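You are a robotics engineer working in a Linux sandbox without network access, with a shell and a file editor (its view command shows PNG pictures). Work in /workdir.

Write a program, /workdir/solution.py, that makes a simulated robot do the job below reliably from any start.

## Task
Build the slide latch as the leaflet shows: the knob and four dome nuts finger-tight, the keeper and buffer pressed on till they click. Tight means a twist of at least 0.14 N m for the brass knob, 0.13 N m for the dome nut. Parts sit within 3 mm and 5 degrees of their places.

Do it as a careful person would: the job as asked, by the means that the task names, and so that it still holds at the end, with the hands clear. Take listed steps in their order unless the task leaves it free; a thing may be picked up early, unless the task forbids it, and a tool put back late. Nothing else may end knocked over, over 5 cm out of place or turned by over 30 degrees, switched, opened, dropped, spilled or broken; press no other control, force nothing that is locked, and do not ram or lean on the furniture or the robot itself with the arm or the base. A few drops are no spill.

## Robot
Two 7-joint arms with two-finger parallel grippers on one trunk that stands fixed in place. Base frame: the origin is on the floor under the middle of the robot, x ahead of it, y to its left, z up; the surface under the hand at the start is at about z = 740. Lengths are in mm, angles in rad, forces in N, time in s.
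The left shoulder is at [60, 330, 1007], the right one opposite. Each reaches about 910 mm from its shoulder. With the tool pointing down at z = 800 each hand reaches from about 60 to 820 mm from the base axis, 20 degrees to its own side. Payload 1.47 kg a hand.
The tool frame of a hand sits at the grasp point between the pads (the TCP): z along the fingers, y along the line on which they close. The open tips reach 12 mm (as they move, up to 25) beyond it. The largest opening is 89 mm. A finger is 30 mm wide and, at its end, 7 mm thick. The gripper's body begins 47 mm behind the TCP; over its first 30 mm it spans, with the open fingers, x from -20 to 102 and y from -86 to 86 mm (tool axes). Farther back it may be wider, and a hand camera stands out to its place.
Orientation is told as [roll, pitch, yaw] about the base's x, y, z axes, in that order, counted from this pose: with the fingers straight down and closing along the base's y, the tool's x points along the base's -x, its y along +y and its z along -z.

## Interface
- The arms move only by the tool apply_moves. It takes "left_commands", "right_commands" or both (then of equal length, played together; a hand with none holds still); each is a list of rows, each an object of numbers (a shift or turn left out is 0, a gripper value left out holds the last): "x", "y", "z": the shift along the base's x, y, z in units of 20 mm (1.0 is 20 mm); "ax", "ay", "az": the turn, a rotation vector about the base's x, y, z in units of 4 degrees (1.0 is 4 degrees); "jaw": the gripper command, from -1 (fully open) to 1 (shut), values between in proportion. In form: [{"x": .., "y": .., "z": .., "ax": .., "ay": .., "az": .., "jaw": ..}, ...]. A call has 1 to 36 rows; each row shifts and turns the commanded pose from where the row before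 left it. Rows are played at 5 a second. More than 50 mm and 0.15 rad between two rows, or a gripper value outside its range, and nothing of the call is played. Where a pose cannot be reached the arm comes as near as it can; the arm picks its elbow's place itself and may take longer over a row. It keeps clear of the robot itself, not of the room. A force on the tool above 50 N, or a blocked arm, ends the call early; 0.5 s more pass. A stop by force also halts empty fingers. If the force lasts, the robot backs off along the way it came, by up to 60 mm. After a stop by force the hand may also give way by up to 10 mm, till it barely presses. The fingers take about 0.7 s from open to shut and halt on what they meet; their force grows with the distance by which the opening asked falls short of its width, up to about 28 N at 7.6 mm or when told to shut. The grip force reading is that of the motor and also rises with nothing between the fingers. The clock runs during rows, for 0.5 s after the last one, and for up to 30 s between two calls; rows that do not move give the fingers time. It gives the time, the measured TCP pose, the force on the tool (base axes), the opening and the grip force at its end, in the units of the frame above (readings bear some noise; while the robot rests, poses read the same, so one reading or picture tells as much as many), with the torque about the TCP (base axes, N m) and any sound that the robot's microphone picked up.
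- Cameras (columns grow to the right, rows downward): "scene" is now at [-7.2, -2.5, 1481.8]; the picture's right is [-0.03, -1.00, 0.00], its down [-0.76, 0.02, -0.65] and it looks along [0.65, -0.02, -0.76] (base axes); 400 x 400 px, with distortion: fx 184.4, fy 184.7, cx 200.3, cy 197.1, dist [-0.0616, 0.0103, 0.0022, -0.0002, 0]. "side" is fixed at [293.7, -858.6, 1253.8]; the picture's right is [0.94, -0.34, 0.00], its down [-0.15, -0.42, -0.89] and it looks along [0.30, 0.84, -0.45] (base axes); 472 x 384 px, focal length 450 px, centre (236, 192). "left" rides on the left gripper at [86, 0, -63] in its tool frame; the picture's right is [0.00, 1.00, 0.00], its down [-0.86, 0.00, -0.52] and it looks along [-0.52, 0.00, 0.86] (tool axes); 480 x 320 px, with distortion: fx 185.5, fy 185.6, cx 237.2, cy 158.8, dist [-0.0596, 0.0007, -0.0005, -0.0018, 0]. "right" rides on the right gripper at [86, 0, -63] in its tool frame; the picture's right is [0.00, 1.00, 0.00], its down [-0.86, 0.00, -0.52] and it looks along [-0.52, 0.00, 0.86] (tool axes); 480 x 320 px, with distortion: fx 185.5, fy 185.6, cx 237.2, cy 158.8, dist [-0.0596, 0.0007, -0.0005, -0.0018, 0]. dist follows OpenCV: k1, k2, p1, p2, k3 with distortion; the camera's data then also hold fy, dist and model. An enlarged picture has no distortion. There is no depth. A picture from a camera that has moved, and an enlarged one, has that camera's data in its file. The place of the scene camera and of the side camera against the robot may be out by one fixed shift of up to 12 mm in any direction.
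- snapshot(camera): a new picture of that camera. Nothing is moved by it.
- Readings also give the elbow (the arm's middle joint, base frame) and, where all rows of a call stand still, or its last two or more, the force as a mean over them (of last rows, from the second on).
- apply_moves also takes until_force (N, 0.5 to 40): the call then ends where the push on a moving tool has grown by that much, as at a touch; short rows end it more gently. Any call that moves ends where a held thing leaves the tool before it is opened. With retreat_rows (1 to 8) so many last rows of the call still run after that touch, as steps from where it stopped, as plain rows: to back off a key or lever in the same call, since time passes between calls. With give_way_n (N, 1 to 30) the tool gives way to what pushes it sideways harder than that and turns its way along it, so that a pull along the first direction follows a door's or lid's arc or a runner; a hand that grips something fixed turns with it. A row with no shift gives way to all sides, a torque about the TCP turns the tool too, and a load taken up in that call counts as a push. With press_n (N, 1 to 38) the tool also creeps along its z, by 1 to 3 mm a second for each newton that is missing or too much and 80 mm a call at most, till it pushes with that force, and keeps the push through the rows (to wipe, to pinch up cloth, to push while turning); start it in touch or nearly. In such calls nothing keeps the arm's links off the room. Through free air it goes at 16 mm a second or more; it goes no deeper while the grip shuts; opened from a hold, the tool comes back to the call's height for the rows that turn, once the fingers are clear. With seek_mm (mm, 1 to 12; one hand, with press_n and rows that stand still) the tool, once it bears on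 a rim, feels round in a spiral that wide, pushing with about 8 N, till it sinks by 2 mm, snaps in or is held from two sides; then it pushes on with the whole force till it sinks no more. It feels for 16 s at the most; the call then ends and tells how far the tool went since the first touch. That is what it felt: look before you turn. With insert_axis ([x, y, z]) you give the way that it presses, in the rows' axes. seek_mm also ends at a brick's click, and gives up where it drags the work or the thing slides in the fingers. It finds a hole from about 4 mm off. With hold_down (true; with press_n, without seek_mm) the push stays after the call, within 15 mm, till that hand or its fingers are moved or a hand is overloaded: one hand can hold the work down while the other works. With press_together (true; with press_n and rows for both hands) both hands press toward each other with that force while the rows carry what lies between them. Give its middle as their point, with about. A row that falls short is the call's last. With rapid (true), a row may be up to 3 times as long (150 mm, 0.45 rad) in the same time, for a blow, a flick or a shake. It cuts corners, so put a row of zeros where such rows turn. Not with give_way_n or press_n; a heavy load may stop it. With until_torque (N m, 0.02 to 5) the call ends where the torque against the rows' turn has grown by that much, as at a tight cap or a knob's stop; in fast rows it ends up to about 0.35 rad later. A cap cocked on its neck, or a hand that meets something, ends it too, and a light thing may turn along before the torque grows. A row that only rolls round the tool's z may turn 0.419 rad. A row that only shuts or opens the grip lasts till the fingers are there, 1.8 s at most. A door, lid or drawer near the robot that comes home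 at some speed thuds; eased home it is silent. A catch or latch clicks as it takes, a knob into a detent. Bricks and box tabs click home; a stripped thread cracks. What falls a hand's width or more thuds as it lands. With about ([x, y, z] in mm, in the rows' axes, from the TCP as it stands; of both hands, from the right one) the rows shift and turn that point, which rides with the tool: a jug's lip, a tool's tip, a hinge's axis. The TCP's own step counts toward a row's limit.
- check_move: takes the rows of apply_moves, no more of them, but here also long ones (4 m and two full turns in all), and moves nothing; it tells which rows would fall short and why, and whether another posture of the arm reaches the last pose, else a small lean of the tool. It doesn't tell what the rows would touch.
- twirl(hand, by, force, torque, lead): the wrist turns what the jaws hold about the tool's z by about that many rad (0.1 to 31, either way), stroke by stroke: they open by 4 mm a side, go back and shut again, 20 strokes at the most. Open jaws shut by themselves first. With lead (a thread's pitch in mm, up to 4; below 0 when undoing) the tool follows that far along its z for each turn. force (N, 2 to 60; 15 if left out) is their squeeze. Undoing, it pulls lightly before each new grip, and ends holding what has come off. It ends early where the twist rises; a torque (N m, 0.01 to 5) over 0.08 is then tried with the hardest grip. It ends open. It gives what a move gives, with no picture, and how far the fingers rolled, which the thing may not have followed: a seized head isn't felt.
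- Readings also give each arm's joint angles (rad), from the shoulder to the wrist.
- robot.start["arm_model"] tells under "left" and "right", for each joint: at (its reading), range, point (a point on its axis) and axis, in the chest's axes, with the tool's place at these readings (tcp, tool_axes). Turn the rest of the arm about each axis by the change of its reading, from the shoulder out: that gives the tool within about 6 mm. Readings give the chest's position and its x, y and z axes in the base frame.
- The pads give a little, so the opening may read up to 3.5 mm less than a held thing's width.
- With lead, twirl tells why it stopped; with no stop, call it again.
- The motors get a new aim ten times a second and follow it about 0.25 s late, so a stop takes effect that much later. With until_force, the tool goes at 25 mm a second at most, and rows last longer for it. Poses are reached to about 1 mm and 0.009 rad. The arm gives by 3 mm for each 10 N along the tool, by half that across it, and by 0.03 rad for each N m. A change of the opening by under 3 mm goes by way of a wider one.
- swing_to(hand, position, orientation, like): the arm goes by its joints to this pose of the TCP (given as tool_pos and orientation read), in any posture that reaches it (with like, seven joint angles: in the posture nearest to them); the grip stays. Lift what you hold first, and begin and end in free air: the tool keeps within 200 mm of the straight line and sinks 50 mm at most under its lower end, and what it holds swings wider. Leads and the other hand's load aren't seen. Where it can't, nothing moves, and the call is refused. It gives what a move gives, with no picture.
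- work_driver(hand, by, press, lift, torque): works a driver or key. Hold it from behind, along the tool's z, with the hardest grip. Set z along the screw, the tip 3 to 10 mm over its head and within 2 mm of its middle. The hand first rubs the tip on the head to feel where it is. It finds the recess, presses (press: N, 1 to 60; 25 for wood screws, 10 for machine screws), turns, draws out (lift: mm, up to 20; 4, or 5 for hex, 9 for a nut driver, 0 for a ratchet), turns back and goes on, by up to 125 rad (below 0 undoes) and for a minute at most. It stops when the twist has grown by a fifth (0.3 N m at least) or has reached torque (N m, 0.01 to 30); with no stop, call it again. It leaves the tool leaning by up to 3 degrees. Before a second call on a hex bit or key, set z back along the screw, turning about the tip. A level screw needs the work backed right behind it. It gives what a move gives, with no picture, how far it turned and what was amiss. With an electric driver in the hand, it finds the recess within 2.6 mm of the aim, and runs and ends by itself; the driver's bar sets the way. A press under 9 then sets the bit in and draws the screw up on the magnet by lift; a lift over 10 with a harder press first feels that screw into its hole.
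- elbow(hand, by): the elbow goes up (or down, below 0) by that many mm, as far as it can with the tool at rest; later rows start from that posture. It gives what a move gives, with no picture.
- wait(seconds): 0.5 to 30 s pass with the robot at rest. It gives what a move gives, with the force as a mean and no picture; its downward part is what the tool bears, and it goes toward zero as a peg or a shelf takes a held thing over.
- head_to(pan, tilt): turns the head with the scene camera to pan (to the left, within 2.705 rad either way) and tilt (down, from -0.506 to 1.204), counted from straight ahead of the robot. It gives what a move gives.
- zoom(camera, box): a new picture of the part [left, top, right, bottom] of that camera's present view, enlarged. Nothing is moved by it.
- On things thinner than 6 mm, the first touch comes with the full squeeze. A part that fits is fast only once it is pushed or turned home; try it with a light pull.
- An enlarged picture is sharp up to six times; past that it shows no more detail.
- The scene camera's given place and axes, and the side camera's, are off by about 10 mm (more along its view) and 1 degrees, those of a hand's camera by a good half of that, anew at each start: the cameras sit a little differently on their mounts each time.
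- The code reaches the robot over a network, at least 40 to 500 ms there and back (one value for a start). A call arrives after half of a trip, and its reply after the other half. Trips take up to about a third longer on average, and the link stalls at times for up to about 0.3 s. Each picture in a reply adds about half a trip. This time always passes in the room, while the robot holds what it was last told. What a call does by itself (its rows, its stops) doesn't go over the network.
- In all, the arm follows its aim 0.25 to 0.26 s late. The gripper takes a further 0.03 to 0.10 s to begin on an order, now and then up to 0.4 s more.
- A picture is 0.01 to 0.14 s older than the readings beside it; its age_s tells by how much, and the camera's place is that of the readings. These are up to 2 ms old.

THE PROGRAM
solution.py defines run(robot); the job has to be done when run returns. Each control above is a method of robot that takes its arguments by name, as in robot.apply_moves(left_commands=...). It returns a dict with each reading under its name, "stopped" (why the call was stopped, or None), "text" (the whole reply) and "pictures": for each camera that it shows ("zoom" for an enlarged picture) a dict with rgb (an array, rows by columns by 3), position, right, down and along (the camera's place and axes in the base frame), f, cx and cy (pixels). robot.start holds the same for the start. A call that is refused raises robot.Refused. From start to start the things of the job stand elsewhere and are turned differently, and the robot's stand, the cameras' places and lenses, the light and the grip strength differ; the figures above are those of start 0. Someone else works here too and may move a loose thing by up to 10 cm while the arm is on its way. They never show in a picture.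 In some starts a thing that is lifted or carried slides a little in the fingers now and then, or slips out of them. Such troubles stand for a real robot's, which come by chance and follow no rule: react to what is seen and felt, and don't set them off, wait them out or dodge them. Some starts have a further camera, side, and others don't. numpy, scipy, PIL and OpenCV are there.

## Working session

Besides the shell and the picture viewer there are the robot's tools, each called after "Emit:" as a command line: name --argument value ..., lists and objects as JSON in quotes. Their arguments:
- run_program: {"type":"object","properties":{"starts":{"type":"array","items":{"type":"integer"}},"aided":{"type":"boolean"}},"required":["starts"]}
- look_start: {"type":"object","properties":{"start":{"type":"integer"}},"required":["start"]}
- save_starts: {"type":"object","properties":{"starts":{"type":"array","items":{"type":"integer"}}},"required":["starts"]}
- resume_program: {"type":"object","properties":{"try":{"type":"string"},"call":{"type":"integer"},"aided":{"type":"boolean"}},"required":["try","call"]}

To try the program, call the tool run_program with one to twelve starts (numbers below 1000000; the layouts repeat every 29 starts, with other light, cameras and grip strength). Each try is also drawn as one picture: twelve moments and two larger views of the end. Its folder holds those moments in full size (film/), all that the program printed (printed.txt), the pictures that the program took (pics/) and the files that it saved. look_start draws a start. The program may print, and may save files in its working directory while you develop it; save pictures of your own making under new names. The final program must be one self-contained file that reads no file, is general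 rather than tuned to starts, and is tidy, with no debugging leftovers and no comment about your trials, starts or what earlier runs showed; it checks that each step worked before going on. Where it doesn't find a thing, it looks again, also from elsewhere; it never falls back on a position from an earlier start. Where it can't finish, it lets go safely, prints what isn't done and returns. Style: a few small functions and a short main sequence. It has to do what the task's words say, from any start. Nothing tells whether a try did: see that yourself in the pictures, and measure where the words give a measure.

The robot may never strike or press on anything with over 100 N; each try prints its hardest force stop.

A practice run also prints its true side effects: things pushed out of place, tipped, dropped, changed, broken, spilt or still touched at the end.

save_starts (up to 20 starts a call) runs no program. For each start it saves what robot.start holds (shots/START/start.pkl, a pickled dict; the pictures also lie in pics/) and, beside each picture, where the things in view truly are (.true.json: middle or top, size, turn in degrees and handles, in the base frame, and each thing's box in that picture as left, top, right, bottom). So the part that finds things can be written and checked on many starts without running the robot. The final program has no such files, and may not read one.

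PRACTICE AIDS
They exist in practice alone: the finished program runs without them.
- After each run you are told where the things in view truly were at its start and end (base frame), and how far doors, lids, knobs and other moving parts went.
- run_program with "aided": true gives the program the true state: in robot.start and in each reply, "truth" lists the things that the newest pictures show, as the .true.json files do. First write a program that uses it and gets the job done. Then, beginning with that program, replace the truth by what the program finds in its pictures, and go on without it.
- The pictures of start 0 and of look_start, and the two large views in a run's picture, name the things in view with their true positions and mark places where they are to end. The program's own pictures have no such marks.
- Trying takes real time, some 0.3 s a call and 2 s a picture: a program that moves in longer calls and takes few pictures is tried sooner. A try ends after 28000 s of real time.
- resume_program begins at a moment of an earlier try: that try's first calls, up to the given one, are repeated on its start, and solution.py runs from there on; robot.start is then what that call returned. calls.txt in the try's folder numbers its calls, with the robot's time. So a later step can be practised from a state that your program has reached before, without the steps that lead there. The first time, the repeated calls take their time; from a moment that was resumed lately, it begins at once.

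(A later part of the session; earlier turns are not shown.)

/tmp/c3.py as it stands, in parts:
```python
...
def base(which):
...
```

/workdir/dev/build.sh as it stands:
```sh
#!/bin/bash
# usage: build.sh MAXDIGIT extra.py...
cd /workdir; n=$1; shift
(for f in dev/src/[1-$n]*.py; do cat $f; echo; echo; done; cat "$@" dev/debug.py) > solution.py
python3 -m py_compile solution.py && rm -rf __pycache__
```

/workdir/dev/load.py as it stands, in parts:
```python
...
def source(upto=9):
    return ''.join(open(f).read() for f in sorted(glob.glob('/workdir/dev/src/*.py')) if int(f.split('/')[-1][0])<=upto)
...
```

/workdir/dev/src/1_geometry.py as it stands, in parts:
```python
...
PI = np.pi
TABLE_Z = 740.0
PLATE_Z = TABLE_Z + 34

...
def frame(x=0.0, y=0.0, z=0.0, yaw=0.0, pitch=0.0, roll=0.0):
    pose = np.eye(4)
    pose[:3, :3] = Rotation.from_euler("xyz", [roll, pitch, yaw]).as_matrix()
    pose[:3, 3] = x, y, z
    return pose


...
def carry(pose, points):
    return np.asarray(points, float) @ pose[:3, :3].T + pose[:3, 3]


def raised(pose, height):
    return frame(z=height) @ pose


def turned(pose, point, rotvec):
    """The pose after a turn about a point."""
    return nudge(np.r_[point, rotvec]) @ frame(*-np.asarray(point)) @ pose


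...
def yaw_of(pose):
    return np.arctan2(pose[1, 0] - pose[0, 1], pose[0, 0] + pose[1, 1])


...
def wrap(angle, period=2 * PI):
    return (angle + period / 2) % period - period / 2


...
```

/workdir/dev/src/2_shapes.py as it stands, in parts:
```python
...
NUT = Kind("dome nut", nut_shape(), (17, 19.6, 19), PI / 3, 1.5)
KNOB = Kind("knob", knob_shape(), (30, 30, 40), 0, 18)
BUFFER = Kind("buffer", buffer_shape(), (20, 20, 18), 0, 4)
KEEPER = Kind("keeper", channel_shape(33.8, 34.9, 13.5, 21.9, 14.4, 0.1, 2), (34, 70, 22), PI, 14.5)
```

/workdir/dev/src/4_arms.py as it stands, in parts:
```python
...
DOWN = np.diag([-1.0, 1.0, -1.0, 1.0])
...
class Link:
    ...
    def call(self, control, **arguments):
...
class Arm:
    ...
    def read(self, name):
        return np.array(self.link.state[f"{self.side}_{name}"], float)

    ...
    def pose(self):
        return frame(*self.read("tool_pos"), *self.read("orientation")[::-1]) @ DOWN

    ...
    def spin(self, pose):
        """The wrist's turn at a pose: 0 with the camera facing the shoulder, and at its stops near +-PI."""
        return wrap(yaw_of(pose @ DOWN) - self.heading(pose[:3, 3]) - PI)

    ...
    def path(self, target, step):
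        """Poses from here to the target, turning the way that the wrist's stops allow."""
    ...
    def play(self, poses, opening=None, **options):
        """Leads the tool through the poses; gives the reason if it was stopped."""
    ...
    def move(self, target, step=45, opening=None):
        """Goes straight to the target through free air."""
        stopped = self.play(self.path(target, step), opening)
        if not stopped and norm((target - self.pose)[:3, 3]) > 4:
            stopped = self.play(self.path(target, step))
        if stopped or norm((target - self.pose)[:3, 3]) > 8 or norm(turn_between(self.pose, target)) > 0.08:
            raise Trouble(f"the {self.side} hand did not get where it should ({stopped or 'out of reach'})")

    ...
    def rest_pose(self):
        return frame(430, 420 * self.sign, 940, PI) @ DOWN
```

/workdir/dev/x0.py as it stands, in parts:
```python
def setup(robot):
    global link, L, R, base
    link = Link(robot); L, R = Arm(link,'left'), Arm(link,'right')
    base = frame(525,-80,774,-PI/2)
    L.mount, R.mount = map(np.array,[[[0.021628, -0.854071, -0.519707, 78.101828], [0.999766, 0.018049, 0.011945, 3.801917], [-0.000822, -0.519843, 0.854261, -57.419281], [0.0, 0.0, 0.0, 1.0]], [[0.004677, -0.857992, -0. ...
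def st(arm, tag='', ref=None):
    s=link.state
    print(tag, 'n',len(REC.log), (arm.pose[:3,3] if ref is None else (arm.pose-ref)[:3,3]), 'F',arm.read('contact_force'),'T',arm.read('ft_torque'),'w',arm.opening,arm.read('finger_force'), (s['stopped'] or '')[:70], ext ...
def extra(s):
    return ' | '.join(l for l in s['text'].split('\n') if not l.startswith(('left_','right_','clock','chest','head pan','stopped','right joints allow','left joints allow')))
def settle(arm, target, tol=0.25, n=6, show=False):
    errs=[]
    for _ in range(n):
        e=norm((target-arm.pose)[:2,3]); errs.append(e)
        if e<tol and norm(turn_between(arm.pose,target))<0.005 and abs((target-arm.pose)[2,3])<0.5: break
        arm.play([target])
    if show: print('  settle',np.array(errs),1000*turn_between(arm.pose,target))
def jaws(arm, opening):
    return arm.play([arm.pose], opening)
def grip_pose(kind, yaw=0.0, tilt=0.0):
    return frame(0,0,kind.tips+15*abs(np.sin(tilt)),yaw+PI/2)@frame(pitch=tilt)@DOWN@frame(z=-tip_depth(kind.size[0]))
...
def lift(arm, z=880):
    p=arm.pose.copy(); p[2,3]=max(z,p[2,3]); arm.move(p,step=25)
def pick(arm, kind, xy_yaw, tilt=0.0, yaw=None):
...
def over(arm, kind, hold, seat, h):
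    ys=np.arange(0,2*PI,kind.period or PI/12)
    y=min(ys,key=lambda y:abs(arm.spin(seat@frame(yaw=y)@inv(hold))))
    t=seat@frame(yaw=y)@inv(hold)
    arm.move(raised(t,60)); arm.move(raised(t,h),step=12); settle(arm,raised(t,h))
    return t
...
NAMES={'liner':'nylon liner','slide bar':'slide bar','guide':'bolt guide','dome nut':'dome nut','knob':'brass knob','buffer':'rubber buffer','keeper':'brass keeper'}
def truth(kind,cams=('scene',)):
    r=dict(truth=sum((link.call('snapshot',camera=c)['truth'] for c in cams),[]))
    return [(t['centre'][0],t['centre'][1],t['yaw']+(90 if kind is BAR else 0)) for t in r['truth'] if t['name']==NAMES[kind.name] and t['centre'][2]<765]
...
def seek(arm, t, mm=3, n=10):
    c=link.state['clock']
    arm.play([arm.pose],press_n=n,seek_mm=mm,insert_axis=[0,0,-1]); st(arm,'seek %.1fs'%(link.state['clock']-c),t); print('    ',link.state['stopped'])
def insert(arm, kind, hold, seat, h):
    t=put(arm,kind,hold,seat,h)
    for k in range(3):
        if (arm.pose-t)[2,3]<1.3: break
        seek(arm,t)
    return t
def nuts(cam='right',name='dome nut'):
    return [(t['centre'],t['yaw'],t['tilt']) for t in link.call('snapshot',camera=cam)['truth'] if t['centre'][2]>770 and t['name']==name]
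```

```bash
cd /workdir && cat >> dev/x0.py <<'EOF'
def arc(arm, axis, angle, pitch=0.0, step=0.14):
    p=arm.pose; n=int(abs(angle)/step)+1
    return [raised(turned(p,axis,(0,0,-a)),-pitch*a/2/PI) for a in np.linspace(0,angle,n+1)[1:]]
def screw(arm, kind, hold, seat, span, off=(0,0), use_seek=False, hover=11, step=0.4, pitch=1.5, goal=0.22):
    ys=np.arange(0,2*PI,PI/36)
    y=min(ys,key=lambda y:abs(arm.spin(seat@frame(yaw=y)@inv(hold))-span/2))
    t=frame(*off)@seat@frame(yaw=y)@inv(hold)
    arm.move(raised(t,60)); arm.move(raised(t,hover),step=12); settle(arm,raised(t,hover))
    arm.play(arm.path(raised(t,2),1),until_force=5); st(arm,'touch',t)
    if use_seek: seek(arm,t,3,8)
    axis=carry(arm.pose@hold,(0,0,0))
    arm.play(arc(arm,axis,span,0,step),press_n=5,insert_axis=[0,0,-1]); st(arm,'first',t); print(nuts(arm.side,NAMES[kind.name]), arm.spin(arm.pose))
    p=arm.pose
    s=arm.play(arm.path(raised(p,5),1),until_force=6); st(arm,'pull',t)
    if not s: return False
    axis=seat[:3,3]; z=p[2,3]
    for k in range(20):
        jaws(arm,kind.size[0]+10)
        back=t.copy(); back[:2,3]-=off; back[2,3]=z
        arm.play(arc(arm,axis,-span,0,step)[:-1]+[back]); arm.play([back]); 
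        jaws(arm,0); w=arm.opening; f=arm.read('contact_force')
        y0=yaw_of(arm.pose@DOWN)
        s=arm.play(arc(arm,axis,span,pitch,step),until_torque=goal); z=arm.pose[2,3]
        print(' stroke',w,f,round((y0-yaw_of(arm.pose@DOWN))%(2*PI),2),(arm.pose-t)[2,3].round(1),arm.read('contact_force'),arm.read('ft_torque'),arm.opening,(s or '')[:50],extra(link.state))
        if s: break
    link.call('wait',seconds=1); st(arm,'end',t); print(nuts(arm.side,NAMES[kind.name]))
    jaws(arm,kind.size[0]+10)
    return True
EOF
cat > dev/x1.py <<'EOF'
def run(robot):
    setup(robot)
    hold=pick(R,NUT,(427,-124,176))
    screw(R,NUT,hold,base@frame(45,-28,23),4*PI/3); lift(R)
    hold=pick(R,NUT,(619,-283,-44))
    screw(R,NUT,hold,base@frame(45,28,23),4*PI/3,(1.5,0)); lift(R)
EOF
dev/build.sh 5 dev/x0.py dev/x1.py
```

```text
(no output)
```

Emit:
resume_program --try "014_start3" --call 212 --aided true

```text
start 3: the program ran to its end; ended at 374 s after 27 calls; force stops 0; side effects: none; picture: runs/017_start3/film.png
truly, at the start (base frame, mm): nylon liner middle [283.0, -10.0, 748.0], turned -103.0 degrees; bolt guide middle [502.0, 120.0, 751.0], turned -165.0 degrees; nylon liner middle [373.0, -33.0, 748.0], turned 70.0 degrees; bolt guide middle [605.0, 89.0, 751.0], turned -12.0 degrees; slide bar middle [332.0, -175.0, 748.0], turned -98.0 degrees; brass knob middle [495.0, -291.0, 760.0], turned 24.0 degrees; dome nut middle [623.0, -8.0, 749.0], turned -162.0 degrees; dome nut middle [264.0, -271.0, 749.0], turned -40.0 degrees; dome nut middle [619.0, -283.0, 749.0], turned -44.0 degrees; dome nut middle [427.0, -124.0, 749.0], turned 176.0 degrees; brass keeper middle [411.0, 58.0, 751.0], turned 132.0 degrees; rubber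 buffer middle [439.0, -199.0, 749.0], turned -105.0 degrees; cracked wheel middle [445.0, 330.0, 751.0], turned -90.0 degrees; axle nut middle [520.0, 441.0, 826.0], turned -90.0 degrees; cheek plate middle [520.0, 473.0, 818.0], turned -90.0 degrees; axle nut middle [520.0, 505.0, 826.0], turned -90.0 degrees
truly, at the end (base frame, mm): nylon liner middle [525.0, -35.0, 780.0], turned -90.0 degrees; bolt guide middle [525.0, -125.0, 786.0], turned -90.0 degrees; nylon liner middle [525.0, -126.0, 780.0], turned 90.0 degrees; bolt guide middle [525.0, -35.0, 786.0], turned 90.0 degrees; slide bar middle [526.0, -80.0, 785.0], turned -90.0 degrees; brass knob middle [495.0, -291.0, 760.0], turned 24.0 degrees; dome nut middle [623.0, -8.0, 749.0], turned -162.0 degrees; dome nut middle [264.0, -271.0, 749.0], turned -40.0 degrees; dome nut middle [619.0, -283.0, 749.0], turned -44.0 degrees; dome nut middle [497.0, -125.0, 812.0], turned 55.0 degrees; brass keeper middle [411.0, 58.0, 751.0], turned 132.0 degrees; rubber buffer middle [439.0, -199.0, 749.0], turned -105.0 degrees; cheek plate middle [520.0, 473.0, 818.0], turned -90.0 degrees; new wheel middle [520.0, 505.0, 794.0], turned -90.0 degrees; cracked wheel middle [445.0, 330.0, 751.0], turned -90.0 degrees; combination spanner middle [360.0, 495.0, 757.0], turned -90.0 degrees
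  locate dome nut [ 0.82 -0.41 -0.  ] 0.03 0.89
shut n 10 [ 0.18  0.01 -0.2 ] F [-0.3  0.2 -0.4] T [ 0.   -0.01 -0.01] w 16.9 24.2  
  in hand [-0.38  0.32 -0.16] [-1.91  2.06  1.08] 0.75
touch n 22 [-0.1  -0.05  7.2 ] F [-1.3 -0.4 -0.3] T [0.03 0.01 0.03] w 16.9 23.8 stopped in row 4 (right hand): the force on the tool changed by as muc 
first n 23 [-0.   -0.55  6.  ] F [ 0.3 -2.1  4.2] T [-0.06  0.04  0.03] w 16.9 23.8  
[([497.0, -125.0, 812.0], 55.0, 0)] -2.0995597076639134
pull n 25 [-0.1  -0.45  6.  ] F [ 3.  -2.1 -1.6] T [ 0.01 -0.04  0.  ] w 16.9 23.8 stopped in row 6 (right hand): the force on the tool changed by as muc 
Traceback (most recent call last):
  File "solution.py", line 729, in run
    _run(rec)
    ~~~~^^^^^
  File "solution.py", line 694, in run
    screw(R,NUT,hold,base@frame(45,-28,23),4*PI/3); lift(R)
    ~~~~~^^^^^^^^^^^^^^^^^^^^^^^^^^^^^^^^^^^^^^^^^
  File "solution.py", line 682, in screw
    arm.play(arc(arm,axis,-span,0,step)[:-1]+[back]); arm.play([back]);
    ~~~~~~~~^^^^^^^^^^^^^^^^^^^^^^^^^^^^^^^^^^^^^^^^
  File "solution.py", line 465, in play
    reply = self.link.call("apply_moves", **{f"{self.side}_commands": rows[first:first + 36]}, **options)
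  File "solution.py", line 404, in call
    raise Trouble(f"{control} was refused: {refusal}") from None
<run_path>.Trouble: apply_moves was refused: row 11 steps farther than a row can; nothing moved
calls 27 pictures 2 real s 55
```

```bash
cd /workdir && head -c 2600 runs/017_start3/printed.txt
```

```text
  locate dome nut [ 0.82 -0.41 -0.  ] 0.03 0.89
shut n 10 [ 0.18  0.01 -0.2 ] F [-0.3  0.2 -0.4] T [ 0.   -0.01 -0.01] w 16.9 24.2  
  in hand [-0.38  0.32 -0.16] [-1.91  2.06  1.08] 0.75
touch n 22 [-0.1  -0.05  7.2 ] F [-1.3 -0.4 -0.3] T [0.03 0.01 0.03] w 16.9 23.8 stopped in row 4 (right hand): the force on the tool changed by as muc 
first n 23 [-0.   -0.55  6.  ] F [ 0.3 -2.1  4.2] T [-0.06  0.04  0.03] w 16.9 23.8  
[([497.0, -125.0, 812.0], 55.0, 0)] -2.0995597076639134
pull n 25 [-0.1  -0.45  6.  ] F [ 3.  -2.1 -1.6] T [ 0.01 -0.04  0.  ] w 16.9 23.8 stopped in row 6 (right hand): the force on the tool changed by as muc 
Traceback (most recent call last):
  File "solution.py", line 729, in run
    _run(rec)
    ~~~~^^^^^
  File "solution.py", line 694, in run
    screw(R,NUT,hold,base@frame(45,-28,23),4*PI/3); lift(R)
    ~~~~~^^^^^^^^^^^^^^^^^^^^^^^^^^^^^^^^^^^^^^^^^
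  File "solution.py", line 682, in screw
    arm.play(arc(arm,axis,-span,0,step)[:-1]+[back]); arm.play([back]);
    ~~~~~~~~^^^^^^^^^^^^^^^^^^^^^^^^^^^^^^^^^^^^^^^^
  File "solution.py", line 465, in play
    reply = self.link.call("apply_moves", **{f"{self.side}_commands": rows[first:first + 36]}, **options)
  File "solution.py", line 404, in call
    raise Trouble(f"{control} was refused: {refusal}") from None
<run_path>.Trouble: apply_moves was refused: row 11 steps farther than a row can; nothing moved
calls 27 pictures 2 real s 55
```

```bash
cd /workdir && sed -i 's/arm.play(arc(arm,axis,-span,0,step)\[:-1\]+\[back\]); arm.play(\[back\]); /arm.play(arc(arm,axis,-span,0,0.4),rapid=True); arm.play([back])/' dev/x0.py && dev/build.sh 5 dev/x0.py dev/x1.py
```

```text
(no output)
```

Emit:
resume_program --try "014_start3" --call 212 --aided true

```text
start 3: the program ran to its end; ended at 460 s after 81 calls; force stops 0; side effects: none; picture: runs/018_start3/film.png
truly, at the start (base frame, mm): nylon liner middle [283.0, -10.0, 748.0], turned -103.0 degrees; bolt guide middle [502.0, 120.0, 751.0], turned -165.0 degrees; nylon liner middle [373.0, -33.0, 748.0], turned 70.0 degrees; bolt guide middle [605.0, 89.0, 751.0], turned -12.0 degrees; slide bar middle [332.0, -175.0, 748.0], turned -98.0 degrees; brass knob middle [495.0, -291.0, 760.0], turned 24.0 degrees; dome nut middle [623.0, -8.0, 749.0], turned -162.0 degrees; dome nut middle [264.0, -271.0, 749.0], turned -40.0 degrees; dome nut middle [619.0, -283.0, 749.0], turned -44.0 degrees; dome nut middle [427.0, -124.0, 749.0], turned 176.0 degrees; brass keeper middle [411.0, 58.0, 751.0], turned 132.0 degrees; rubber buffer middle [439.0, -199.0, 749.0], turned -105.0 degrees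; cracked wheel middle [445.0, 330.0, 751.0], turned -90.0 degrees; axle nut middle [520.0, 441.0, 826.0], turned -90.0 degrees; cheek plate middle [520.0, 473.0, 818.0], turned -90.0 degrees; axle nut middle [520.0, 505.0, 826.0], turned -90.0 degrees
truly, at the end (base frame, mm): nylon liner middle [525.0, -35.0, 780.0], turned -90.0 degrees; bolt guide middle [525.0, -125.0, 786.0], turned -90.0 degrees; nylon liner middle [525.0, -126.0, 780.0], turned 90.0 degrees; bolt guide middle [525.0, -35.0, 786.0], turned 90.0 degrees; slide bar middle [526.0, -80.0, 785.0], turned -90.0 degrees; brass knob middle [495.0, -291.0, 760.0], turned 24.0 degrees; dome nut middle [623.0, -8.0, 749.0], turned -162.0 degrees; dome nut middle [264.0, -271.0, 749.0], turned -40.0 degrees; dome nut middle [592.0, -209.0, 749.0], turned 30.0 degrees; dome nut middle [497.0, -125.0, 806.0], turned 37.0 degrees; brass keeper middle [411.0, 58.0, 751.0], turned 132.0 degrees; rubber buffer middle [439.0, -199.0, 749.0], turned -105.0 degrees; cheek plate middle [520.0, 473.0, 818.0], turned -90.0 degrees; new wheel middle [520.0, 505.0, 794.0], turned -90.0 degrees; cracked wheel middle [445.0, 330.0, 751.0], turned -90.0 degrees; combination spanner middle [360.0, 495.0, 757.0], turned -90.0 degrees
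  locate dome nut [ 0.78 -0.43 -0.  ] -0.08 0.9
shut n 13 [ 0.02 -0.87  0.1 ] F [-0.2  0.8 -0.6] T [ 0.04 -0.01 -0.01] w 17.2 24.3  
  in hand [-0.22  1.2  -0.34] [-1.85  4.83  0.4 ] 0.79
touch n 24 [-0.45 -0.44  7.1 ] F [ 0.   2.  -2.3] T [ 0.03 -0.1   0.01] w 16.8 23.9 stopped in row 4 (right hand): the force on the tool changed by as muc 
first n 25 [-0.75 -0.34  6.2 ] F [-3.1 -0.5  5.5] T [0.07 0.1  0.02] w 17.1 24.1  
[([497.0, -125.0, 812.0], 55.0, 0)] -2.1093998557961964
pull n 27 [-0.85 -0.34  6.2 ] F [ 3.6  0.3 -1.2] T [-0.01  0.02  0.04] w 16.9 23.5 stopped in row 6 (right hand): the force on the tool changed by as muc 
 stroke 16.9 [-2.2 -1.7  1.1] 4.19 5.1 [ 0.5 -3.5  0.4] [-0.03 -0.01  0.01] 17.3  
 stroke 17.1 [-0.3 -0.6 -0.2] 4.19 4.0 [-1.2 -3.6  1.4] [0.   0.04 0.03] 17.1  
 stroke 16.9 [-1.9 -2.1  0.9] 4.2 2.2 [ 0.2 -4.4 -1. ] [-0.02 -0.05 -0.01] 16.9  
 stroke 16.9 [-1.  -1.5 -0.4] 4.19 1.8 [-2.6 -3.9  0.4] [ 0.01  0.   -0.01] 16.9  
 stroke 16.8 [-1.1 -0.1  1.9] 4.2 1.7 [-1.3 -3.3 -0.6] [-0.02  0.03  0.01] 16.8  
 stroke 16.7 [-0.6 -0.1  0.3] 4.19 0.2 [ 2.5 -2.4  0.5] [-0.01  0.    0.08] 17.5  
 stroke 16.7 [-1.6 -2.6  0.2] 0.31 0.3 [-2.   2.9  0.7] [-0.02  0.03  0.03] 17.1 stopped in row 3 (right hand): the torque grew by  
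end n 63 [-0.55 -0.44  0.3 ] F [-2.   1.6 -0.2] T [-0.03 -0.02  0.07] w 17.1 24.0  
[([497.0, -125.0, 806.0], 37.0, 0)]
  locate dome nut [ 0.68  0.03 -0.  ] 0.24 0.92
shut n 78 [ 0.02 -0.23  0.1 ] F [0.  0.2 0.5] T [-0.03  0.02  0.  ] w 16.6 23.5  
  in hand [ 0.49 -0.43 -0.23] [ 1.6  -1.55  0.  ] 0.75
Traceback (most recent call last):
  File "solution.py", line 729, in run
    _run(rec)
    ~~~~^^^^^
  File "solution.py", line 696, in run
    screw(R,NUT,hold,base@frame(45,28,23),4*PI/3,(1.5,0)); lift(R)
    ~~~~~^^^^^^^^^^^^^^^^^^^^^^^^^^^^^^^^^^^^^^^^^^^^^^^^
  File "solution.py", line 670, in screw
    arm.move(raised(t,60)); arm.move(raised(t,hover),step=12); settle(arm,raised(t,hover))
    ~~~~~~~~^^^^^^^^^^^^^^
  File "solution.py", line 476, in move
    raise Trouble(f"the {self.side} hand did not get where it should ({stopped or 'out of reach'})")
<run_path>.Trouble: the right hand did not get where it should (stopped in row 15 (right hand): the held thing left the tool; the commanded pose is now the measured one)
calls 81 pictures 4 real s 168
```

```bash
cd /workdir && head -c 1900 runs/018_start3/printed.txt | tail -n +4
```

```text
touch n 24 [-0.45 -0.44  7.1 ] F [ 0.   2.  -2.3] T [ 0.03 -0.1   0.01] w 16.8 23.9 stopped in row 4 (right hand): the force on the tool changed by as muc 
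first n 25 [-0.75 -0.34  6.2 ] F [-3.1 -0.5  5.5] T [0.07 0.1  0.02] w 17.1 24.1  
[([497.0, -125.0, 812.0], 55.0, 0)] -2.1093998557961964
pull n 27 [-0.85 -0.34  6.2 ] F [ 3.6  0.3 -1.2] T [-0.01  0.02  0.04] w 16.9 23.5 stopped in row 6 (right hand): the force on the tool changed by as muc 
 stroke 16.9 [-2.2 -1.7  1.1] 4.19 5.1 [ 0.5 -3.5  0.4] [-0.03 -0.01  0.01] 17.3  
 stroke 17.1 [-0.3 -0.6 -0.2] 4.19 4.0 [-1.2 -3.6  1.4] [0.   0.04 0.03] 17.1  
 stroke 16.9 [-1.9 -2.1  0.9] 4.2 2.2 [ 0.2 -4.4 -1. ] [-0.02 -0.05 -0.01] 16.9  
 stroke 16.9 [-1.  -1.5 -0.4] 4.19 1.8 [-2.6 -3.9  0.4] [ 0.01  0.   -0.01] 16.9  
 stroke 16.8 [-1.1 -0.1  1.9] 4.2 1.7 [-1.3 -3.3 -0.6] [-0.02  0.03  0.01] 16.8  
 stroke 16.7 [-0.6 -0.1  0.3] 4.19 0.2 [ 2.5 -2.4  0.5] [-0.01  0.    0.08] 17.5  
 stroke 16.7 [-1.6 -2.6  0.2] 0.31 0.3 [-2.   2.9  0.7] [-0.02  0.03  0.03] 17.1 stopped in row 3 (right hand): the torque grew by  
end n 63 [-0.55 -0.44  0.3 ] F [-2.   1.6 -0.2] T [-0.03 -0.02  0.07] w 17.1 24.0  
[([497.0, -125.0, 806.0], 37.0, 0)]
  locate dome nut [ 0.68  0.03 -0.  ] 0.24 0.92
shut n 78 [ 0.02 -0.23  0.1 ] F [0.  0.2 0.5] T [-0.03  0.02  0.  ] w 16.6 23.5  
  in hand [ 0.49 -0.43 -0.23] [ 1.6  -1.55  0.  ] 0.75
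Traceback (most recent call last):
  File "solution.py", line 729, in run
    _run(rec)
    ~~~~^^^^^
  File "solution.py", line 696, in run
    screw(R,NUT,hold,base@frame(45,28,23),4*PI/3,(1.5,0)); lift(R)
    ~~~~~^^^^^^^^^^^^^^^^^^^^^^^^^^^^^^^^^^^^^^^^^^^^^^^^
  File "solution.py", line 670, in screw
    arm.move(raised(t,60
```

```bash
cd /workdir && cat >> dev/x0.py <<'EOF'
def job(arm, kind, fn, near, **kw):
    for k in range(3):
        try:
            xy=min(truth(kind),key=lambda p:np.hypot(p[0]-near[0],p[1]-near[1]))
            r=fn(pick(arm,kind,xy,**kw)); lift(arm); return r
        except Trouble as e:
            print('TROUBLE',e); jaws(arm,50); lift(arm); arm.move(arm.rest_pose())
def ramp(arm, seat, n=10, d=0.04):
    jaws(arm,0); y0=yaw_of(arm.pose@DOWN); out=[]
    for k in range(n):
        arm.play([turned(arm.pose,seat[:3,3],(0,0,-d))]+[turned(arm.pose,seat[:3,3],(0,0,-d))]*2)
        out.append((wrap(y0-yaw_of(arm.pose@DOWN)),arm.read('ft_torque')[2],arm.opening))
        if out[-1][1]>0.42: break
    print(np.array(out).T, extra(link.state)); jaws(arm,arm.opening+10)
def press(arm, kind, hold, seat, h):
    t=over(arm,kind,hold,seat,h)
    arm.play(arm.path(raised(t,-1),1),until_force=5); st(arm,'touch',t)
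    for f in (10,16,24,32):
        arm.play([arm.pose]*5,press_n=f,insert_axis=[0,0,-1]); st(arm,'press %d'%f,t)
        if 'click' in link.state['text']: break
    print(nuts(arm.side,NAMES[kind.name]))
    arm.play(arm.path(raised(arm.pose,8),1),until_force=f+5); st(arm,'pull',t)
    jaws(arm,kind.size[0]+10)
EOF
sed -i 's/    link.call(.wait.,seconds=1); st(arm,.end.,t); print(nuts(arm.side,NAMES\[kind.name\]))/    print(nuts(arm.side,NAMES[kind.name])); ramp(arm,seat); print(nuts(arm.side,NAMES[kind.name]))/' dev/x0.py
sed -i "s/print(' stroke',w,f,round((y0-yaw_of(arm.pose@DOWN))%(2\*PI),2),(arm.pose-t)\[2,3\].round(1),arm.read('contact_force'),arm.read('ft_torque'),/print(' stroke',w,round((y0-yaw_of(arm.pose@DOWN))%(2*PI),2),(arm.pose-t)[2,3].round(1),arm.read('contact_force'),arm.read('ft_torque')[2],/" dev/x0.py
cat > dev/x1.py <<'EOF'
def run(robot):
    setup(robot)
    job(R,NUT,lambda h:screw(R,NUT,h,base@frame(45,28,23),4*PI/3,(1.5,0)),(619,-283))
    job(R,KNOB,lambda h:screw(R,KNOB,h,base@frame(0,0.5,13),4*PI/3,hover=9),(495,-291))
    job(R,BUFFER,lambda h:press(R,BUFFER,h,base@frame(-116,0,0),13),(0,0))
    R.move(R.rest_pose())
    job(L,KEEPER,lambda h:press(L,KEEPER,h,base@frame(108,0,0),13),(0,0))
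EOF
dev/build.sh 5 dev/x0.py dev/x1.py
```

```text
(no output)
```

Emit:
resume_program --try "014_start3" --call 212 --aided true

```text
start 3: the program ran to its end; ended at 498 s after 112 calls; force stops 0; side effects: none; picture: runs/019_start3/film.png
truly, at the start (base frame, mm): nylon liner middle [283.0, -10.0, 748.0], turned -103.0 degrees; bolt guide middle [502.0, 120.0, 751.0], turned -165.0 degrees; nylon liner middle [373.0, -33.0, 748.0], turned 70.0 degrees; bolt guide middle [605.0, 89.0, 751.0], turned -12.0 degrees; slide bar middle [332.0, -175.0, 748.0], turned -98.0 degrees; brass knob middle [495.0, -291.0, 760.0], turned 24.0 degrees; dome nut middle [623.0, -8.0, 749.0], turned -162.0 degrees; dome nut middle [264.0, -271.0, 749.0], turned -40.0 degrees; dome nut middle [619.0, -283.0, 749.0], turned -44.0 degrees; dome nut middle [427.0, -124.0, 749.0], turned 176.0 degrees; brass keeper middle [411.0, 58.0, 751.0], turned 132.0 degrees; rubber buffer middle [439.0, -199.0, 749.0], turned -105.0 degrees; cracked wheel middle [445.0, 330.0, 751.0], turned -90.0 degrees; axle nut middle [520.0, 441.0, 826.0], turned -90.0 degrees; cheek plate middle [520.0, 473.0, 818.0], turned -90.0 degrees; axle nut middle [520.0, 505.0, 826.0], turned -90.0 degrees
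truly, at the end (base frame, mm): bolt guide middle [525.0, -125.0, 786.0], turned -90.0 degrees; nylon liner middle [524.0, -125.0, 780.0], turned 90.0 degrees; bolt guide middle [525.0, -35.0, 786.0], turned 90.0 degrees; slide bar middle [525.0, -82.0, 785.0], turned -91.0 degrees; brass knob middle [525.0, -82.0, 812.0], turned -81.0 degrees; dome nut middle [623.0, -8.0, 749.0], turned -162.0 degrees; dome nut middle [264.0, -271.0, 749.0], turned -40.0 degrees; dome nut middle [553.0, -125.0, 806.0], turned -145.0 degrees; dome nut middle [427.0, -124.0, 749.0], turned 176.0 degrees; brass keeper middle [411.0, 58.0, 751.0], turned 132.0 degrees; rubber buffer middle [439.0, -199.0, 749.0], turned -105.0 degrees; cheek plate middle [520.0, 473.0, 818.0], turned -90.0 degrees; new wheel middle [520.0, 505.0, 794.0], turned -90.0 degrees; cracked wheel middle [445.0, 330.0, 751.0], turned -90.0 degrees; combination spanner middle [360.0, 495.0, 757.0], turned -90.0 degrees; hanger strap middle [520.0, 557.0, 801.0], turned -90.0 degrees
.92
shut n 14 [-0.36 -0.32 -0.7 ] F [ 1.  -0.3 -0.3] T [ 0.02  0.   -0.04] w 16.8 24.0  
  in hand [ 0.32 -0.67 -0.37] [ 2.02 -1.3   0.66] 0.75
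touch n 25 [-1.65 -0.57 10.2 ] F [-1.3 -0.6 -0.1] T [-0.03  0.07 -0.03] w 16.8 24.2 stopped in row 3 (right hand): the force on the tool changed by as muc 
first n 26 [-1.75  0.23  9.1 ] F [-1.6 -1.1  3.3] T [-0.02  0.06 -0.01] w 16.8 23.4  
[([553.0, -125.0, 812.0], -126.0, 0)] -2.0662109970652827
pull n 28 [-1.75  0.23  9.1 ] F [-0.3  0.1  0.1] T [ 0.06 -0.05  0.02] w 16.8 24.1 stopped in row 6 (right hand): the force on the tool changed by as muc 
 stroke 16.7 4.19 8.1 [ 1.6 -0.2 -0.4] -0.01 16.7  
 stroke 16.5 4.19 7.6 [-2.5 -2.   2.8] 0.0 16.5  
 stroke 16.8 4.19 6.6 [-0.1 -2.9  0.2] 0.03 16.8  
 stroke 17.2 4.19 4.6 [-0.1 -1.9 -0.1] -0.03 16.6  
 stroke 16.6 4.2 3.4 [-0.5 -4.2 -0.2] 0.03 16.6  
 stroke 17.0 4.19 1.5 [ 3.   0.5 -1. ] 0.08 17.0  
 stroke 17.0 0.31 1.4 [-1.5  2.3  0. ] 0.03 17.0 stopped in row 3 (right hand): the torque grew by  
[([553.0, -125.0, 806.0], -143.0, 0)]
[[ 0.03  0.08  0.11  0.16  0.19  0.23  0.28  0.32  0.36  0.4 ]
 [ 0.28  0.17  0.25  0.17  0.21  0.29  0.14  0.17  0.18  0.12]
 [17.2  17.7  18.1  18.1  18.4  18.6  18.6  18.9  18.9  18.9 ]] 
[([553.0, -125.0, 806.0], -145.0, 0)]
  locate knob [ 0.33 -0.52 -0.  ] -0.0 0.89
shut n 93 [ 0.57 -0.48  1.14] F [ 0.4 -0.1  0.5] T [ 0.01 -0.03 -0.02] w 29.4 23.7  
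  in hand [-0.57 -0.51 -0.15] [ 8.1  -8.05  0.  ] 0.93
touch n 104 [ 0.04 -0.63  5.8 ] F [ 0.1 -0.5  0.3] T [-0.03  0.03  0.06] w 29.4 22.9 stopped in row 6 (right hand): the force on the tool changed by as muc 
first n 105 [ 0.14 -1.73  4.9 ] F [-0.5  1.2  2.2] T [0.01 0.04 0.04] w 29.4 24.2  
[([526.0, -80.0, 812.0], -76.0, 0)] -2.0687776742558492
pull n 107 [-0.36 -1.93  6.6 ] F [ 0.4  0.7 -4.8] T [0.   0.04 0.  ] w 29.4 23.8  
TROUBLE the right hand did not get where it should (stopped in row 2 (right hand): the held thing left the tool; the commanded pose is now the measured one)
Traceback (most recent call last):
  File "solution.py", line 753, in run
    _run(rec)
    ~~~~^^^^^
  File "solution.py", line 717, in run
    job(R,KNOB,lambda h:screw(R,KNOB,h,base@frame(0,0.5,13),4*PI/3,hover=9),(495,-291))
    ~~~^^^^^^^^^^^^^^^^^^^^^^^^^^^^^^^^^^^^^^^^^^^^^^^^^^^^^^^^^^^^^^^^^^^^^^^^^^^^^^^^
  File "solution.py", line 694, in job
    xy=min(truth(kind),key=lambda p:np.hypot(p[0]-near[0],p[1]-near[1]))
ValueError: min() iterable argument is empty
calls 112 pictures 4 real s 236
```

```bash
cd /workdir && head -c -1900 runs/019_start3/printed.txt
```

```text
  locate dome nut [0.76 0.02 0.  ] 0.06 0.92
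shut n 14 [-0.36 -0.32 -0.7 ] F [ 1.  -0.3 -0.3] T [ 0.02  0.   -0.04] w 16.8 24.0  
  in hand [ 0.32 -0.67 -0.37] [ 2.02 -1.3   0.66] 0.75
touch n 25 [-1.65 -0.57 10.2 ] F [-1.3 -0.6 -0.1] T [-0.03  0.07 -0.03] w 16.8 24.2 stopped in row 3 (right hand): the force on the tool changed by as muc 
first n 26 [-1.75  0.23  9.1 ] F [-1.6 -1.1  3.3] T [-0.02  0.06 -0.01] w 16.8 23.4  
[([553.0, -125.0, 812.0], -126.0, 0)] -2.0662109970652827
pull n 28 [-1.75  0.23  9.1 ] F [-0.3  0.1  0.1] T [ 0.06 -0.05  0.02] w 16.8 24.1 stopped in row 6 (right hand): the force on the tool changed by as muc 
 
```

```bash
cd /workdir && sed -i 's/s=arm.play(arm.path(raised(p,5),1),until_force=6)/s=arm.play(arm.path(raised(p,8),1),until_force=7)/' dev/x0.py && cat > dev/x1.py <<'EOF'
def run(robot):
    setup(robot)
    job(R,BUFFER,lambda h:press(R,BUFFER,h,base@frame(-116,0,0),13),(0,0))
    job(R,KNOB,lambda h:screw(R,KNOB,h,base@frame(0,0.5,13),4*PI/3,hover=9),(495,-291))
    R.move(R.rest_pose())
    job(L,KEEPER,lambda h:press(L,KEEPER,h,base@frame(108,0,0),13),(0,0))
    print([(t['name'],t['centre']) for t in link.call('snapshot',camera='left')['truth'] if t['centre'][2]>770 and t['centre'][1]<100])
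EOF
dev/build.sh 5 dev/x0.py dev/x1.py
```

```text
(no output)
```

Emit:
resume_program --try "014_start3" --call 212 --aided true

```text
start 3: the program ran to its end; ended at 540 s after 141 calls; force stops 0; side effects: none; picture: runs/020_start3/film.png
truly, at the start (base frame, mm): nylon liner middle [283.0, -10.0, 748.0], turned -103.0 degrees; bolt guide middle [502.0, 120.0, 751.0], turned -165.0 degrees; nylon liner middle [373.0, -33.0, 748.0], turned 70.0 degrees; bolt guide middle [605.0, 89.0, 751.0], turned -12.0 degrees; slide bar middle [332.0, -175.0, 748.0], turned -98.0 degrees; brass knob middle [495.0, -291.0, 760.0], turned 24.0 degrees; dome nut middle [623.0, -8.0, 749.0], turned -162.0 degrees; dome nut middle [264.0, -271.0, 749.0], turned -40.0 degrees; dome nut middle [619.0, -283.0, 749.0], turned -44.0 degrees; dome nut middle [427.0, -124.0, 749.0], turned 176.0 degrees; brass keeper middle [411.0, 58.0, 751.0], turned 132.0 degrees; rubber buffer middle [439.0, -199.0, 749.0], turned -105.0 degrees; cracked wheel middle [445.0, 330.0, 751.0], turned -90.0 degrees; axle nut middle [520.0, 441.0, 826.0], turned -90.0 degrees; cheek plate middle [520.0, 473.0, 818.0], turned -90.0 degrees; axle nut middle [520.0, 505.0, 826.0], turned -90.0 degrees
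truly, at the end (base frame, mm): nylon liner middle [526.0, -35.0, 780.0], turned -90.0 degrees; bolt guide middle [525.0, -124.0, 786.0], turned -90.0 degrees; nylon liner middle [525.0, -125.0, 780.0], turned 89.0 degrees; bolt guide middle [525.0, -35.0, 786.0], turned 90.0 degrees; slide bar middle [525.0, -79.0, 785.0], turned -91.0 degrees; brass knob middle [525.0, -79.0, 807.0], turned -152.0 degrees; dome nut middle [623.0, -8.0, 749.0], turned -162.0 degrees; dome nut middle [264.0, -271.0, 749.0], turned -40.0 degrees; dome nut middle [619.0, -283.0, 749.0], turned -44.0 degrees; dome nut middle [427.0, -124.0, 749.0], turned 176.0 degrees; brass keeper middle [525.0, -188.0, 787.0], turned 90.0 degrees; rubber buffer middle [525.0, 36.0, 784.0], turned -74.0 degrees; leaflet middle [769.0, -78.0, 873.0], turned -89.0 degrees
] F [-4.7 -4.5 17.8] T [-0.19  0.33  0.02] w 19.7 24.6  heard: pop
  locate knob [ 0.16 -0.63 -0.  ] -0.0 0.94
shut n 44 [-0.16  0.23  0.34] F [0.4 0.2 0.1] T [ 0.    0.   -0.02] w 29.7 24.5  
  in hand [-0.15  0.08 -0.42] [-0.41 -9.76  0.  ] 0.93
touch n 55 [-0.28 -0.32  5.8 ] F [ 0.1  0.6 -0.7] T [ 0.02 -0.07  0.02] w 29.7 24.2 stopped in row 5 (right hand): the force on the tool changed by as muc 
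first n 56 [0.72 1.38 5.  ] F [-1.5  0.6  3. ] T [ 0.    0.05 -0.01] w 29.7 24.2  
[([526.0, -79.0, 812.0], -76.0, 0)] -2.0736491370478323
pull n 58 [0.62 0.38 6.4 ] F [-0.3  0.1 -4.7] T [0.03 0.01 0.01] w 29.7 24.1 stopped in row 9 (right hand): the force on the tool changed by as muc 
 stroke 29.6 4.19 4.1 [ 0.5 -1.6 -0.7] 0.01 29.6  
 stroke 29.4 4.19 4.2 [-1.6 -1.1  3.8] -0.02 29.4  
 stroke 29.4 4.19 3.2 [-0.2 -0.6  3.2] 0.01 29.4  
 stroke 29.5 4.19 2.2 [-1.  -1.1  0.2] -0.03 29.5  
 stroke 29.4 4.19 1.4 [-1.3  1.  -0.4] 0.03 29.4  
 stroke 29.9 4.19 0.7 [-2.1 -0.9  1.5] 0.06 29.9  
 stroke 29.5 1.38 -0.2 [0.4 0.4 0.7] -0.18 29.0 stopped in row 5 (right hand): the torque grew by  
[([525.0, -79.0, 807.0], -144.0, 0)]
[[ 0.03  0.07  0.1   0.14  0.18  0.22]
 [-0.03  0.22  0.25  0.24  0.36  0.45]
 [29.   29.   29.   29.   29.   29.  ]] 
[([525.0, -79.0, 807.0], -153.0, 0)]
  locate keeper [ 0.05 -0.12 -0.  ] 0.01 0.77
shut n 120 [0.25 0.62 0.01] F [-1.9  0.8  1.5] T [-0.05  0.15 -0.05] w 34.0 23.5  
  in hand [ 0.55  0.65 -1.42] [-0.85  5.2   6.18] 0.9
touch n 131 [-0.4  -0.19  2.1 ] F [ 0.5  1.4 -1.5] T [0.04 0.03 0.  ] w 34.0 24.2 stopped in row 16 (left hand): the force on the tool changed by as muc 
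press 10 n 132 [-0.3  -0.09  1.1 ] F [-3.7  3.4  6.3] T [0.19 0.12 0.06] w 34.0 23.9  heard: snap
press 16 n 133 [-0.3  -0.09  1.1 ] F [-5.3  6.  13.2] T [0.24 0.19 0.04] w 34.0 23.6  
press 24 n 134 [-0.   -0.09 -0.1 ] F [-8.3 10.  19.5] T [0.29 0.22 0.02] w 34.0 24.2  
press 32 n 135 [ 1.7  -0.49 -3.9 ] F [-8.4 12.5 26.6] T [0.6  0.03 0.  ] w 34.0 24.2  
[([525.0, -188.0, 786.0], 90.0, 0)]
pull n 137 [ 1.7  -0.59 -4.  ] F [-3.9  6.2 16.1] T [ 0.46 -0.04  0.12] w 34.0 24.1  
[('nylon liner', [526.0, -35.0, 780.0]), ('bolt guide', [525.0, -124.0, 786.0]), ('nylon liner', [525.0, -125.0, 780.0]), ('bolt guide', [525.0, -35.0, 786.0]), ('slide bar', [525.0, -79.0, 785.0]), ('brass knob', [525.0, -79.0, 807.0]), ('brass keeper', [525.0, -188.0, 787.0]), ('rubber buffer', [525.0, 36.0, 784.0]), ('leaflet', [769.0, -78.0, 873.0])]
calls 141 pictures 6 real s 336
```

```bash
cd /workdir && head -c -1900 runs/020_start3/printed.txt
```

```text
  locate buffer [ 0.4  -0.63 -0.  ] 0.0 0.93
shut n 14 [-0.8  -0.67 -0.3 ] F [ 0.9 -0.5  0.5] T [ 0.    0.02 -0.01] w 20.2 24.0  
  in hand [ 1.3  -0.58  0.09] [-9.99 -8.23  0.  ] 0.89
touch n 21 [-0.24  0.68 -0.2 ] F [ 0.9  0.1 -1.7] T [-0.01 -0.02 -0.03] w 20.2 23.8 stopped in row 15 (right hand): the force on the tool changed by as mu heard: snap
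press 10 n 22 [-0.24  0.68 -0.3 ] F [-4.8 -3.8  8.6] T [-0.08  0.11 -0.01] w 20.2 23.9  
press 16 n 23 [-0.14  0.78 -0.4 ] F [-8.2 -6.1 15.3] T [-0.15  0.2   0.  ] w 19.7 23.5  
press 24 n 24 [ 0.76  1.48 -2.7 ] F [-11.1  -7.   25. ] T [-0.23  0.3   0.  ] w 19.7 23.5  
press 32 n 25 [ 0.76  1.48 -2.7 ] F [-14.8  -9.5  32.5] T [-0.36  0.45 -0.05] w 19.7 24.1  
[([525.0, 36.0, 784.0], -74.0, 0)]
pull n 27 [ 1.06  1.68 -2.7 ] F [-4.7 -4.5 17.8] T [-0.19  0.33  0.02] w 19.7 24.6  heard: pop
  locate knob [ 0.16 -0.63 -0.  ] -0.0 0.94
shut n 44 [-0.16  0.23  0.34] F [0.4 0.2 0.1] T [ 0.    0.   -0.02] w 29.7 24.5  
  in hand [-0.15  0.08 -0.42] [-0.41 -9.76  0.  ] 0.93
touch n 55 [-0.28 -0.32  5.8 ] F [ 0.1  0.6 -0.7] T [ 0.02 -0.07  0.02] w 29.7 24.2 stopped in row 5 (right hand): the force on the tool changed by as muc 
first n 56 [0.72 1.38 5.  ] F [-1.5  0.6  3. ] T [ 0.    0.05 -0.01] w 29.7 24.2  
[([526.0, -79.0, 812.0], -76.0, 0)] -2.0736491370478323
pull n 58 [0.62 0.38 6.4 ] F [-0.3  0.1 -4.7] T [0.03 0.0
```

```bash
cd /workdir && cat > dev/heard.py <<'EOF'
import pickle,sys
s,log=pickle.load(open(f'/workdir/runs/{sys.argv[1]}/log.pkl','rb'))
for i,(n,kw,r) in enumerate(log):
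    if isinstance(r,dict) and 'heard' in r['text']:
        print(i+1,n,{k:v for k,v in kw.items() if 'commands' not in k},[l for l in r['text'].split('\n') if 'heard' in l],r.get('heard'))
EOF
for r in 011_start3 012_start3 014_start3 018_start3 019_start3 020_start3; do echo $r; python3 dev/heard.py $r; done; python3 - <<'EOF'
import pickle
s,log=pickle.load(open('/workdir/runs/020_start3/log.pkl','rb'))
for t in log[-1][2]['truth']: print(t)
print(log[25][2]['truth'][-1]); print(log[26][2]['text'])
EOF
```

```text
011_start3
012_start3
014_start3
018_start3
81 apply_moves {} ['heard: thud'] thud
019_start3
020_start3
21 apply_moves {'until_force': 5} ['heard: snap'] snap
27 apply_moves {'until_force': 37} ['heard: pop'] pop
132 apply_moves {'press_n': 10, 'insert_axis': [0, 0, -1]} ['heard: snap'] snap
138 apply_moves {} ['heard: pop'] pop
{'name': 'nylon liner', 'centre': [526.0, -35.0, 780.0], 'size': [24.0, 31.0, 16.0], 'yaw': -90.0, 'tilt': 0, 'foot_top_z': [772.0, 788.0]}
{'name': 'bolt guide', 'centre': [525.0, -124.0, 786.0], 'size': [24.0, 80.0, 22.0], 'yaw': -90.0, 'tilt': 0, 'foot_top_z': [775.0, 797.0]}
{'name': 'nylon liner', 'centre': [525.0, -125.0, 780.0], 'size': [24.0, 31.0, 16.0], 'yaw': 89.0, 'tilt': 0, 'foot_top_z': [772.0, 788.0]}
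{'name': 'bolt guide', 'centre': [525.0, -35.0, 786.0], 'size': [24.0, 80.0, 22.0], 'yaw': 90.0, 'tilt': 0, 'foot_top_z': [775.0, 797.0]}
{'name': 'slide bar', 'centre': [525.0, -79.0, 785.0], 'size': [170.0, 22.0, 16.0], 'yaw': -91.0, 'tilt': 0, 'foot_top_z': [777.0, 793.0]}
{'name': 'brass knob', 'centre': [525.0, -79.0, 807.0], 'size': [30.0, 30.0, 40.0], 'yaw': -152.0, 'tilt': 0, 'foot_top_z': [787.0, 827.0]}
{'name': 'dome nut', 'centre': [623.0, -8.0, 749.0], 'size': [17.0, 20.0, 19.0], 'yaw': -162.0, 'tilt': 0, 'foot_top_z': [740.0, 759.0]}
{'name': 'dome nut', 'centre': [264.0, -271.0, 749.0], 'size': [17.0, 20.0, 19.0], 'yaw': -40.0, 'tilt': 0, 'foot_top_z': [740.0, 759.0]}
{'name': 'dome nut', 'centre': [619.0, -283.0, 749.0], 'size': [17.0, 20.0, 19.0], 'yaw': -44.0, 'tilt': 0, 'foot_top_z': [740.0, 759.0]}
{'name': 'dome nut', 'centre': [427.0, -124.0, 749.0], 'size': [17.0, 20.0, 19.0], 'yaw': 176.0, 'tilt': 0, 'foot_top_z': [740.0, 759.0]}
{'name': 'brass keeper', 'centre': [525.0, -188.0, 787.0], 'size': [34.0, 70.0, 22.0], 'yaw': 90.0, 'tilt': 0, 'foot_top_z': [776.0, 798.0]}
{'name': 'rubber buffer', 'centre': [525.0, 36.0, 784.0], 'size': [20.0, 20.0, 18.0], 'yaw': -74.0, 'tilt': 0, 'foot_top_z': [775.0, 793.0]}
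{'name': 'leaflet', 'centre': [769.0, -78.0, 873.0], 'size': [420.0, 193.0, 265.0], 'yaw': -89.0, 'tilt': 0, 'foot_top_z': [740.0, 1005.0]}
{'name': 'combination spanner', 'centre': [360.0, 495.0, 757.0], 'size': [215.0, 39.0, 11.0], 'yaw': -90.0, 'tilt': 2, 'foot_top_z': [750.0, 763.0], 'handles': [[359.0, 494.0, 757.0]]}
clock: 377.6
left_tool_pos: [434.2, 417.9, 939.7]
left_orientation: [0.002, -0.026, 3.136]
left_contact_force: [1.1, 0.3, -0.7]
left_ft_torque: [-0.01, 0.01, 0.03]
left_width: 36.4
left_finger_force: 0.1
left_joint angles: [0.405, -0.283, -0.597, 2.36, -0.183, 1.052, -0.084]
left_elbow: [34.7, 372.4, 1299.9]
right_tool_pos: [525.7, 36.7, 800.2]
right_orientation: [0.0, 0.002, -2.358]
right_contact_force: [-4.7, -4.5, 17.8]
right_ft_torque: [-0.19, 0.33, 0.02]
right_width: 19.7
right_finger_force: 24.6
right_joint angles: [-1.874, -0.764, 2.396, 1.665, 0.613, 0.956, -0.489]
right_elbow: [160.7, -123.5, 1191.0]
right joints allow a turn about the tool's z of: [3.84, -2.793]
chest position: [-0.3, 0.1, 1007.0]
chest axes: [[1.0, 0.0, 0.0004], [0.0, 1.0, 0.0001], [-0.0004, -0.0001, 1.0]]
head pan, tilt: [-0.065, 1.011]
heard: pop
```

```bash
cd /workdir && sed -i 's/^PLATE_Z = TABLE_Z + 34/PLATE_Z = TABLE_Z + 35/' dev/src/1_geometry.py && cat >> dev/x0.py <<'EOF'
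def screw2(arm, kind, hold, seat, tilt, span):
    ys=np.arange(0,2*PI,PI/36)
    y=min(ys,key=lambda y:abs(arm.spin(seat@frame(yaw=y)@inv(hold))-span/2))
    t=seat@frame(yaw=y)@inv(hold)
    arm.move(raised(t,60)); arm.move(raised(t,13),step=12); settle(arm,raised(t,13))
    arm.play(arm.path(raised(t,2),1),until_force=5); st(arm,'touch',t); print(nuts(arm.side))
    axis=seat[:3,3]; total=0
    for k in range(4):
        p=arm.pose
        s=arm.play(arm.path(raised(p,6),1),until_force=6); print('pull',bool(s),(arm.pose-p)[2,3].round(1),nuts(arm.side))
        if s: break
        arm.play(arm.path(raised(p,-3),1),until_force=5)
        arm.play(arc(arm,axis,PI/6),press_n=5,insert_axis=[0,0,-1]); total+=PI/6
    yaw=yaw_of(arm.pose@hold)
    y=min(yaw+np.arange(6)*PI/3,key=lambda y:abs(arm.spin(frame(*axis,y)@grip_pose(kind,0,tilt))-span/2))
    for k in range(24):
        jaws(arm,kind.size[0]+10)
        back=raised(frame(*axis,y)@grip_pose(kind,0,tilt),max(7.3-1.5*total/2/PI,0))
        arm.play(arm.path(back,5)[2::3]+[back],rapid=True); arm.play([back]); arm.play([back])
        jaws(arm,0); w=arm.opening
        s=arm.play(arc(arm,axis,span,1.5,0.3),until_torque=0.2,rapid=True); total+=span
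        if k%4==0 or s: print(' stroke',k,w,arm.read('contact_force'),arm.read('ft_torque')[2],arm.opening,(s or '')[:50],extra(link.state),nuts(arm.side))
        if s: break
    ramp(arm,seat,6); print(nuts(arm.side))
def press2(arm, kind, hold, seat, h):
    t=over(arm,kind,hold,seat,h)
    for f in (4,7,10,14):
        arm.play(arm.path(raised(t,-2-f/3),0.7),until_force=f); st(arm,'touch %d'%f,t)
        if link.state.get('heard'): break
    print(nuts(arm.side,NAMES[kind.name]))
    for f in (2,4,6,9,14):
        arm.play(arm.path(raised(arm.pose,3+f/3),0.5),until_force=f); st(arm,'pull %d'%f,t)
        if link.state.get('heard') or not link.state['stopped']: break
    for f in (4,7,10,14):
        arm.play(arm.path(raised(t,-2-f/3),0.7),until_force=f); st(arm,'touch %d'%f,t)
        if link.state.get('heard'): break
    jaws(arm,kind.size[0]+10); st(arm,'open',t)
EOF
cat > dev/x1.py <<'EOF'
def run(robot):
    setup(robot)
    job(R,NUT,lambda h:screw2(R,NUT,h,base@frame(45,28,23),0.3,2*PI/3),(427,-124))
    job(R,BUFFER,lambda h:press2(R,BUFFER,h,base@frame(-116,0,1),13),(0,0))
EOF
dev/build.sh 5 dev/x0.py dev/x1.py; python3 - <<'EOF'
import sys; sys.path.insert(0,'/workdir/dev')
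from load import *
exec(source(5)); exec(open('/workdir/dev/x0.py').read())
g=grip_pose(NUT,0,0.3); print(g, carry(g,(86,0,-63)))
EOF
```

```text
[[-0.   -1.   -0.    0.  ]
 [-0.96  0.   -0.3   7.45]
 [ 0.3   0.   -0.96 30.01]
 [ 0.    0.    0.    1.  ]] [ -0.   -56.09 115.61]
```

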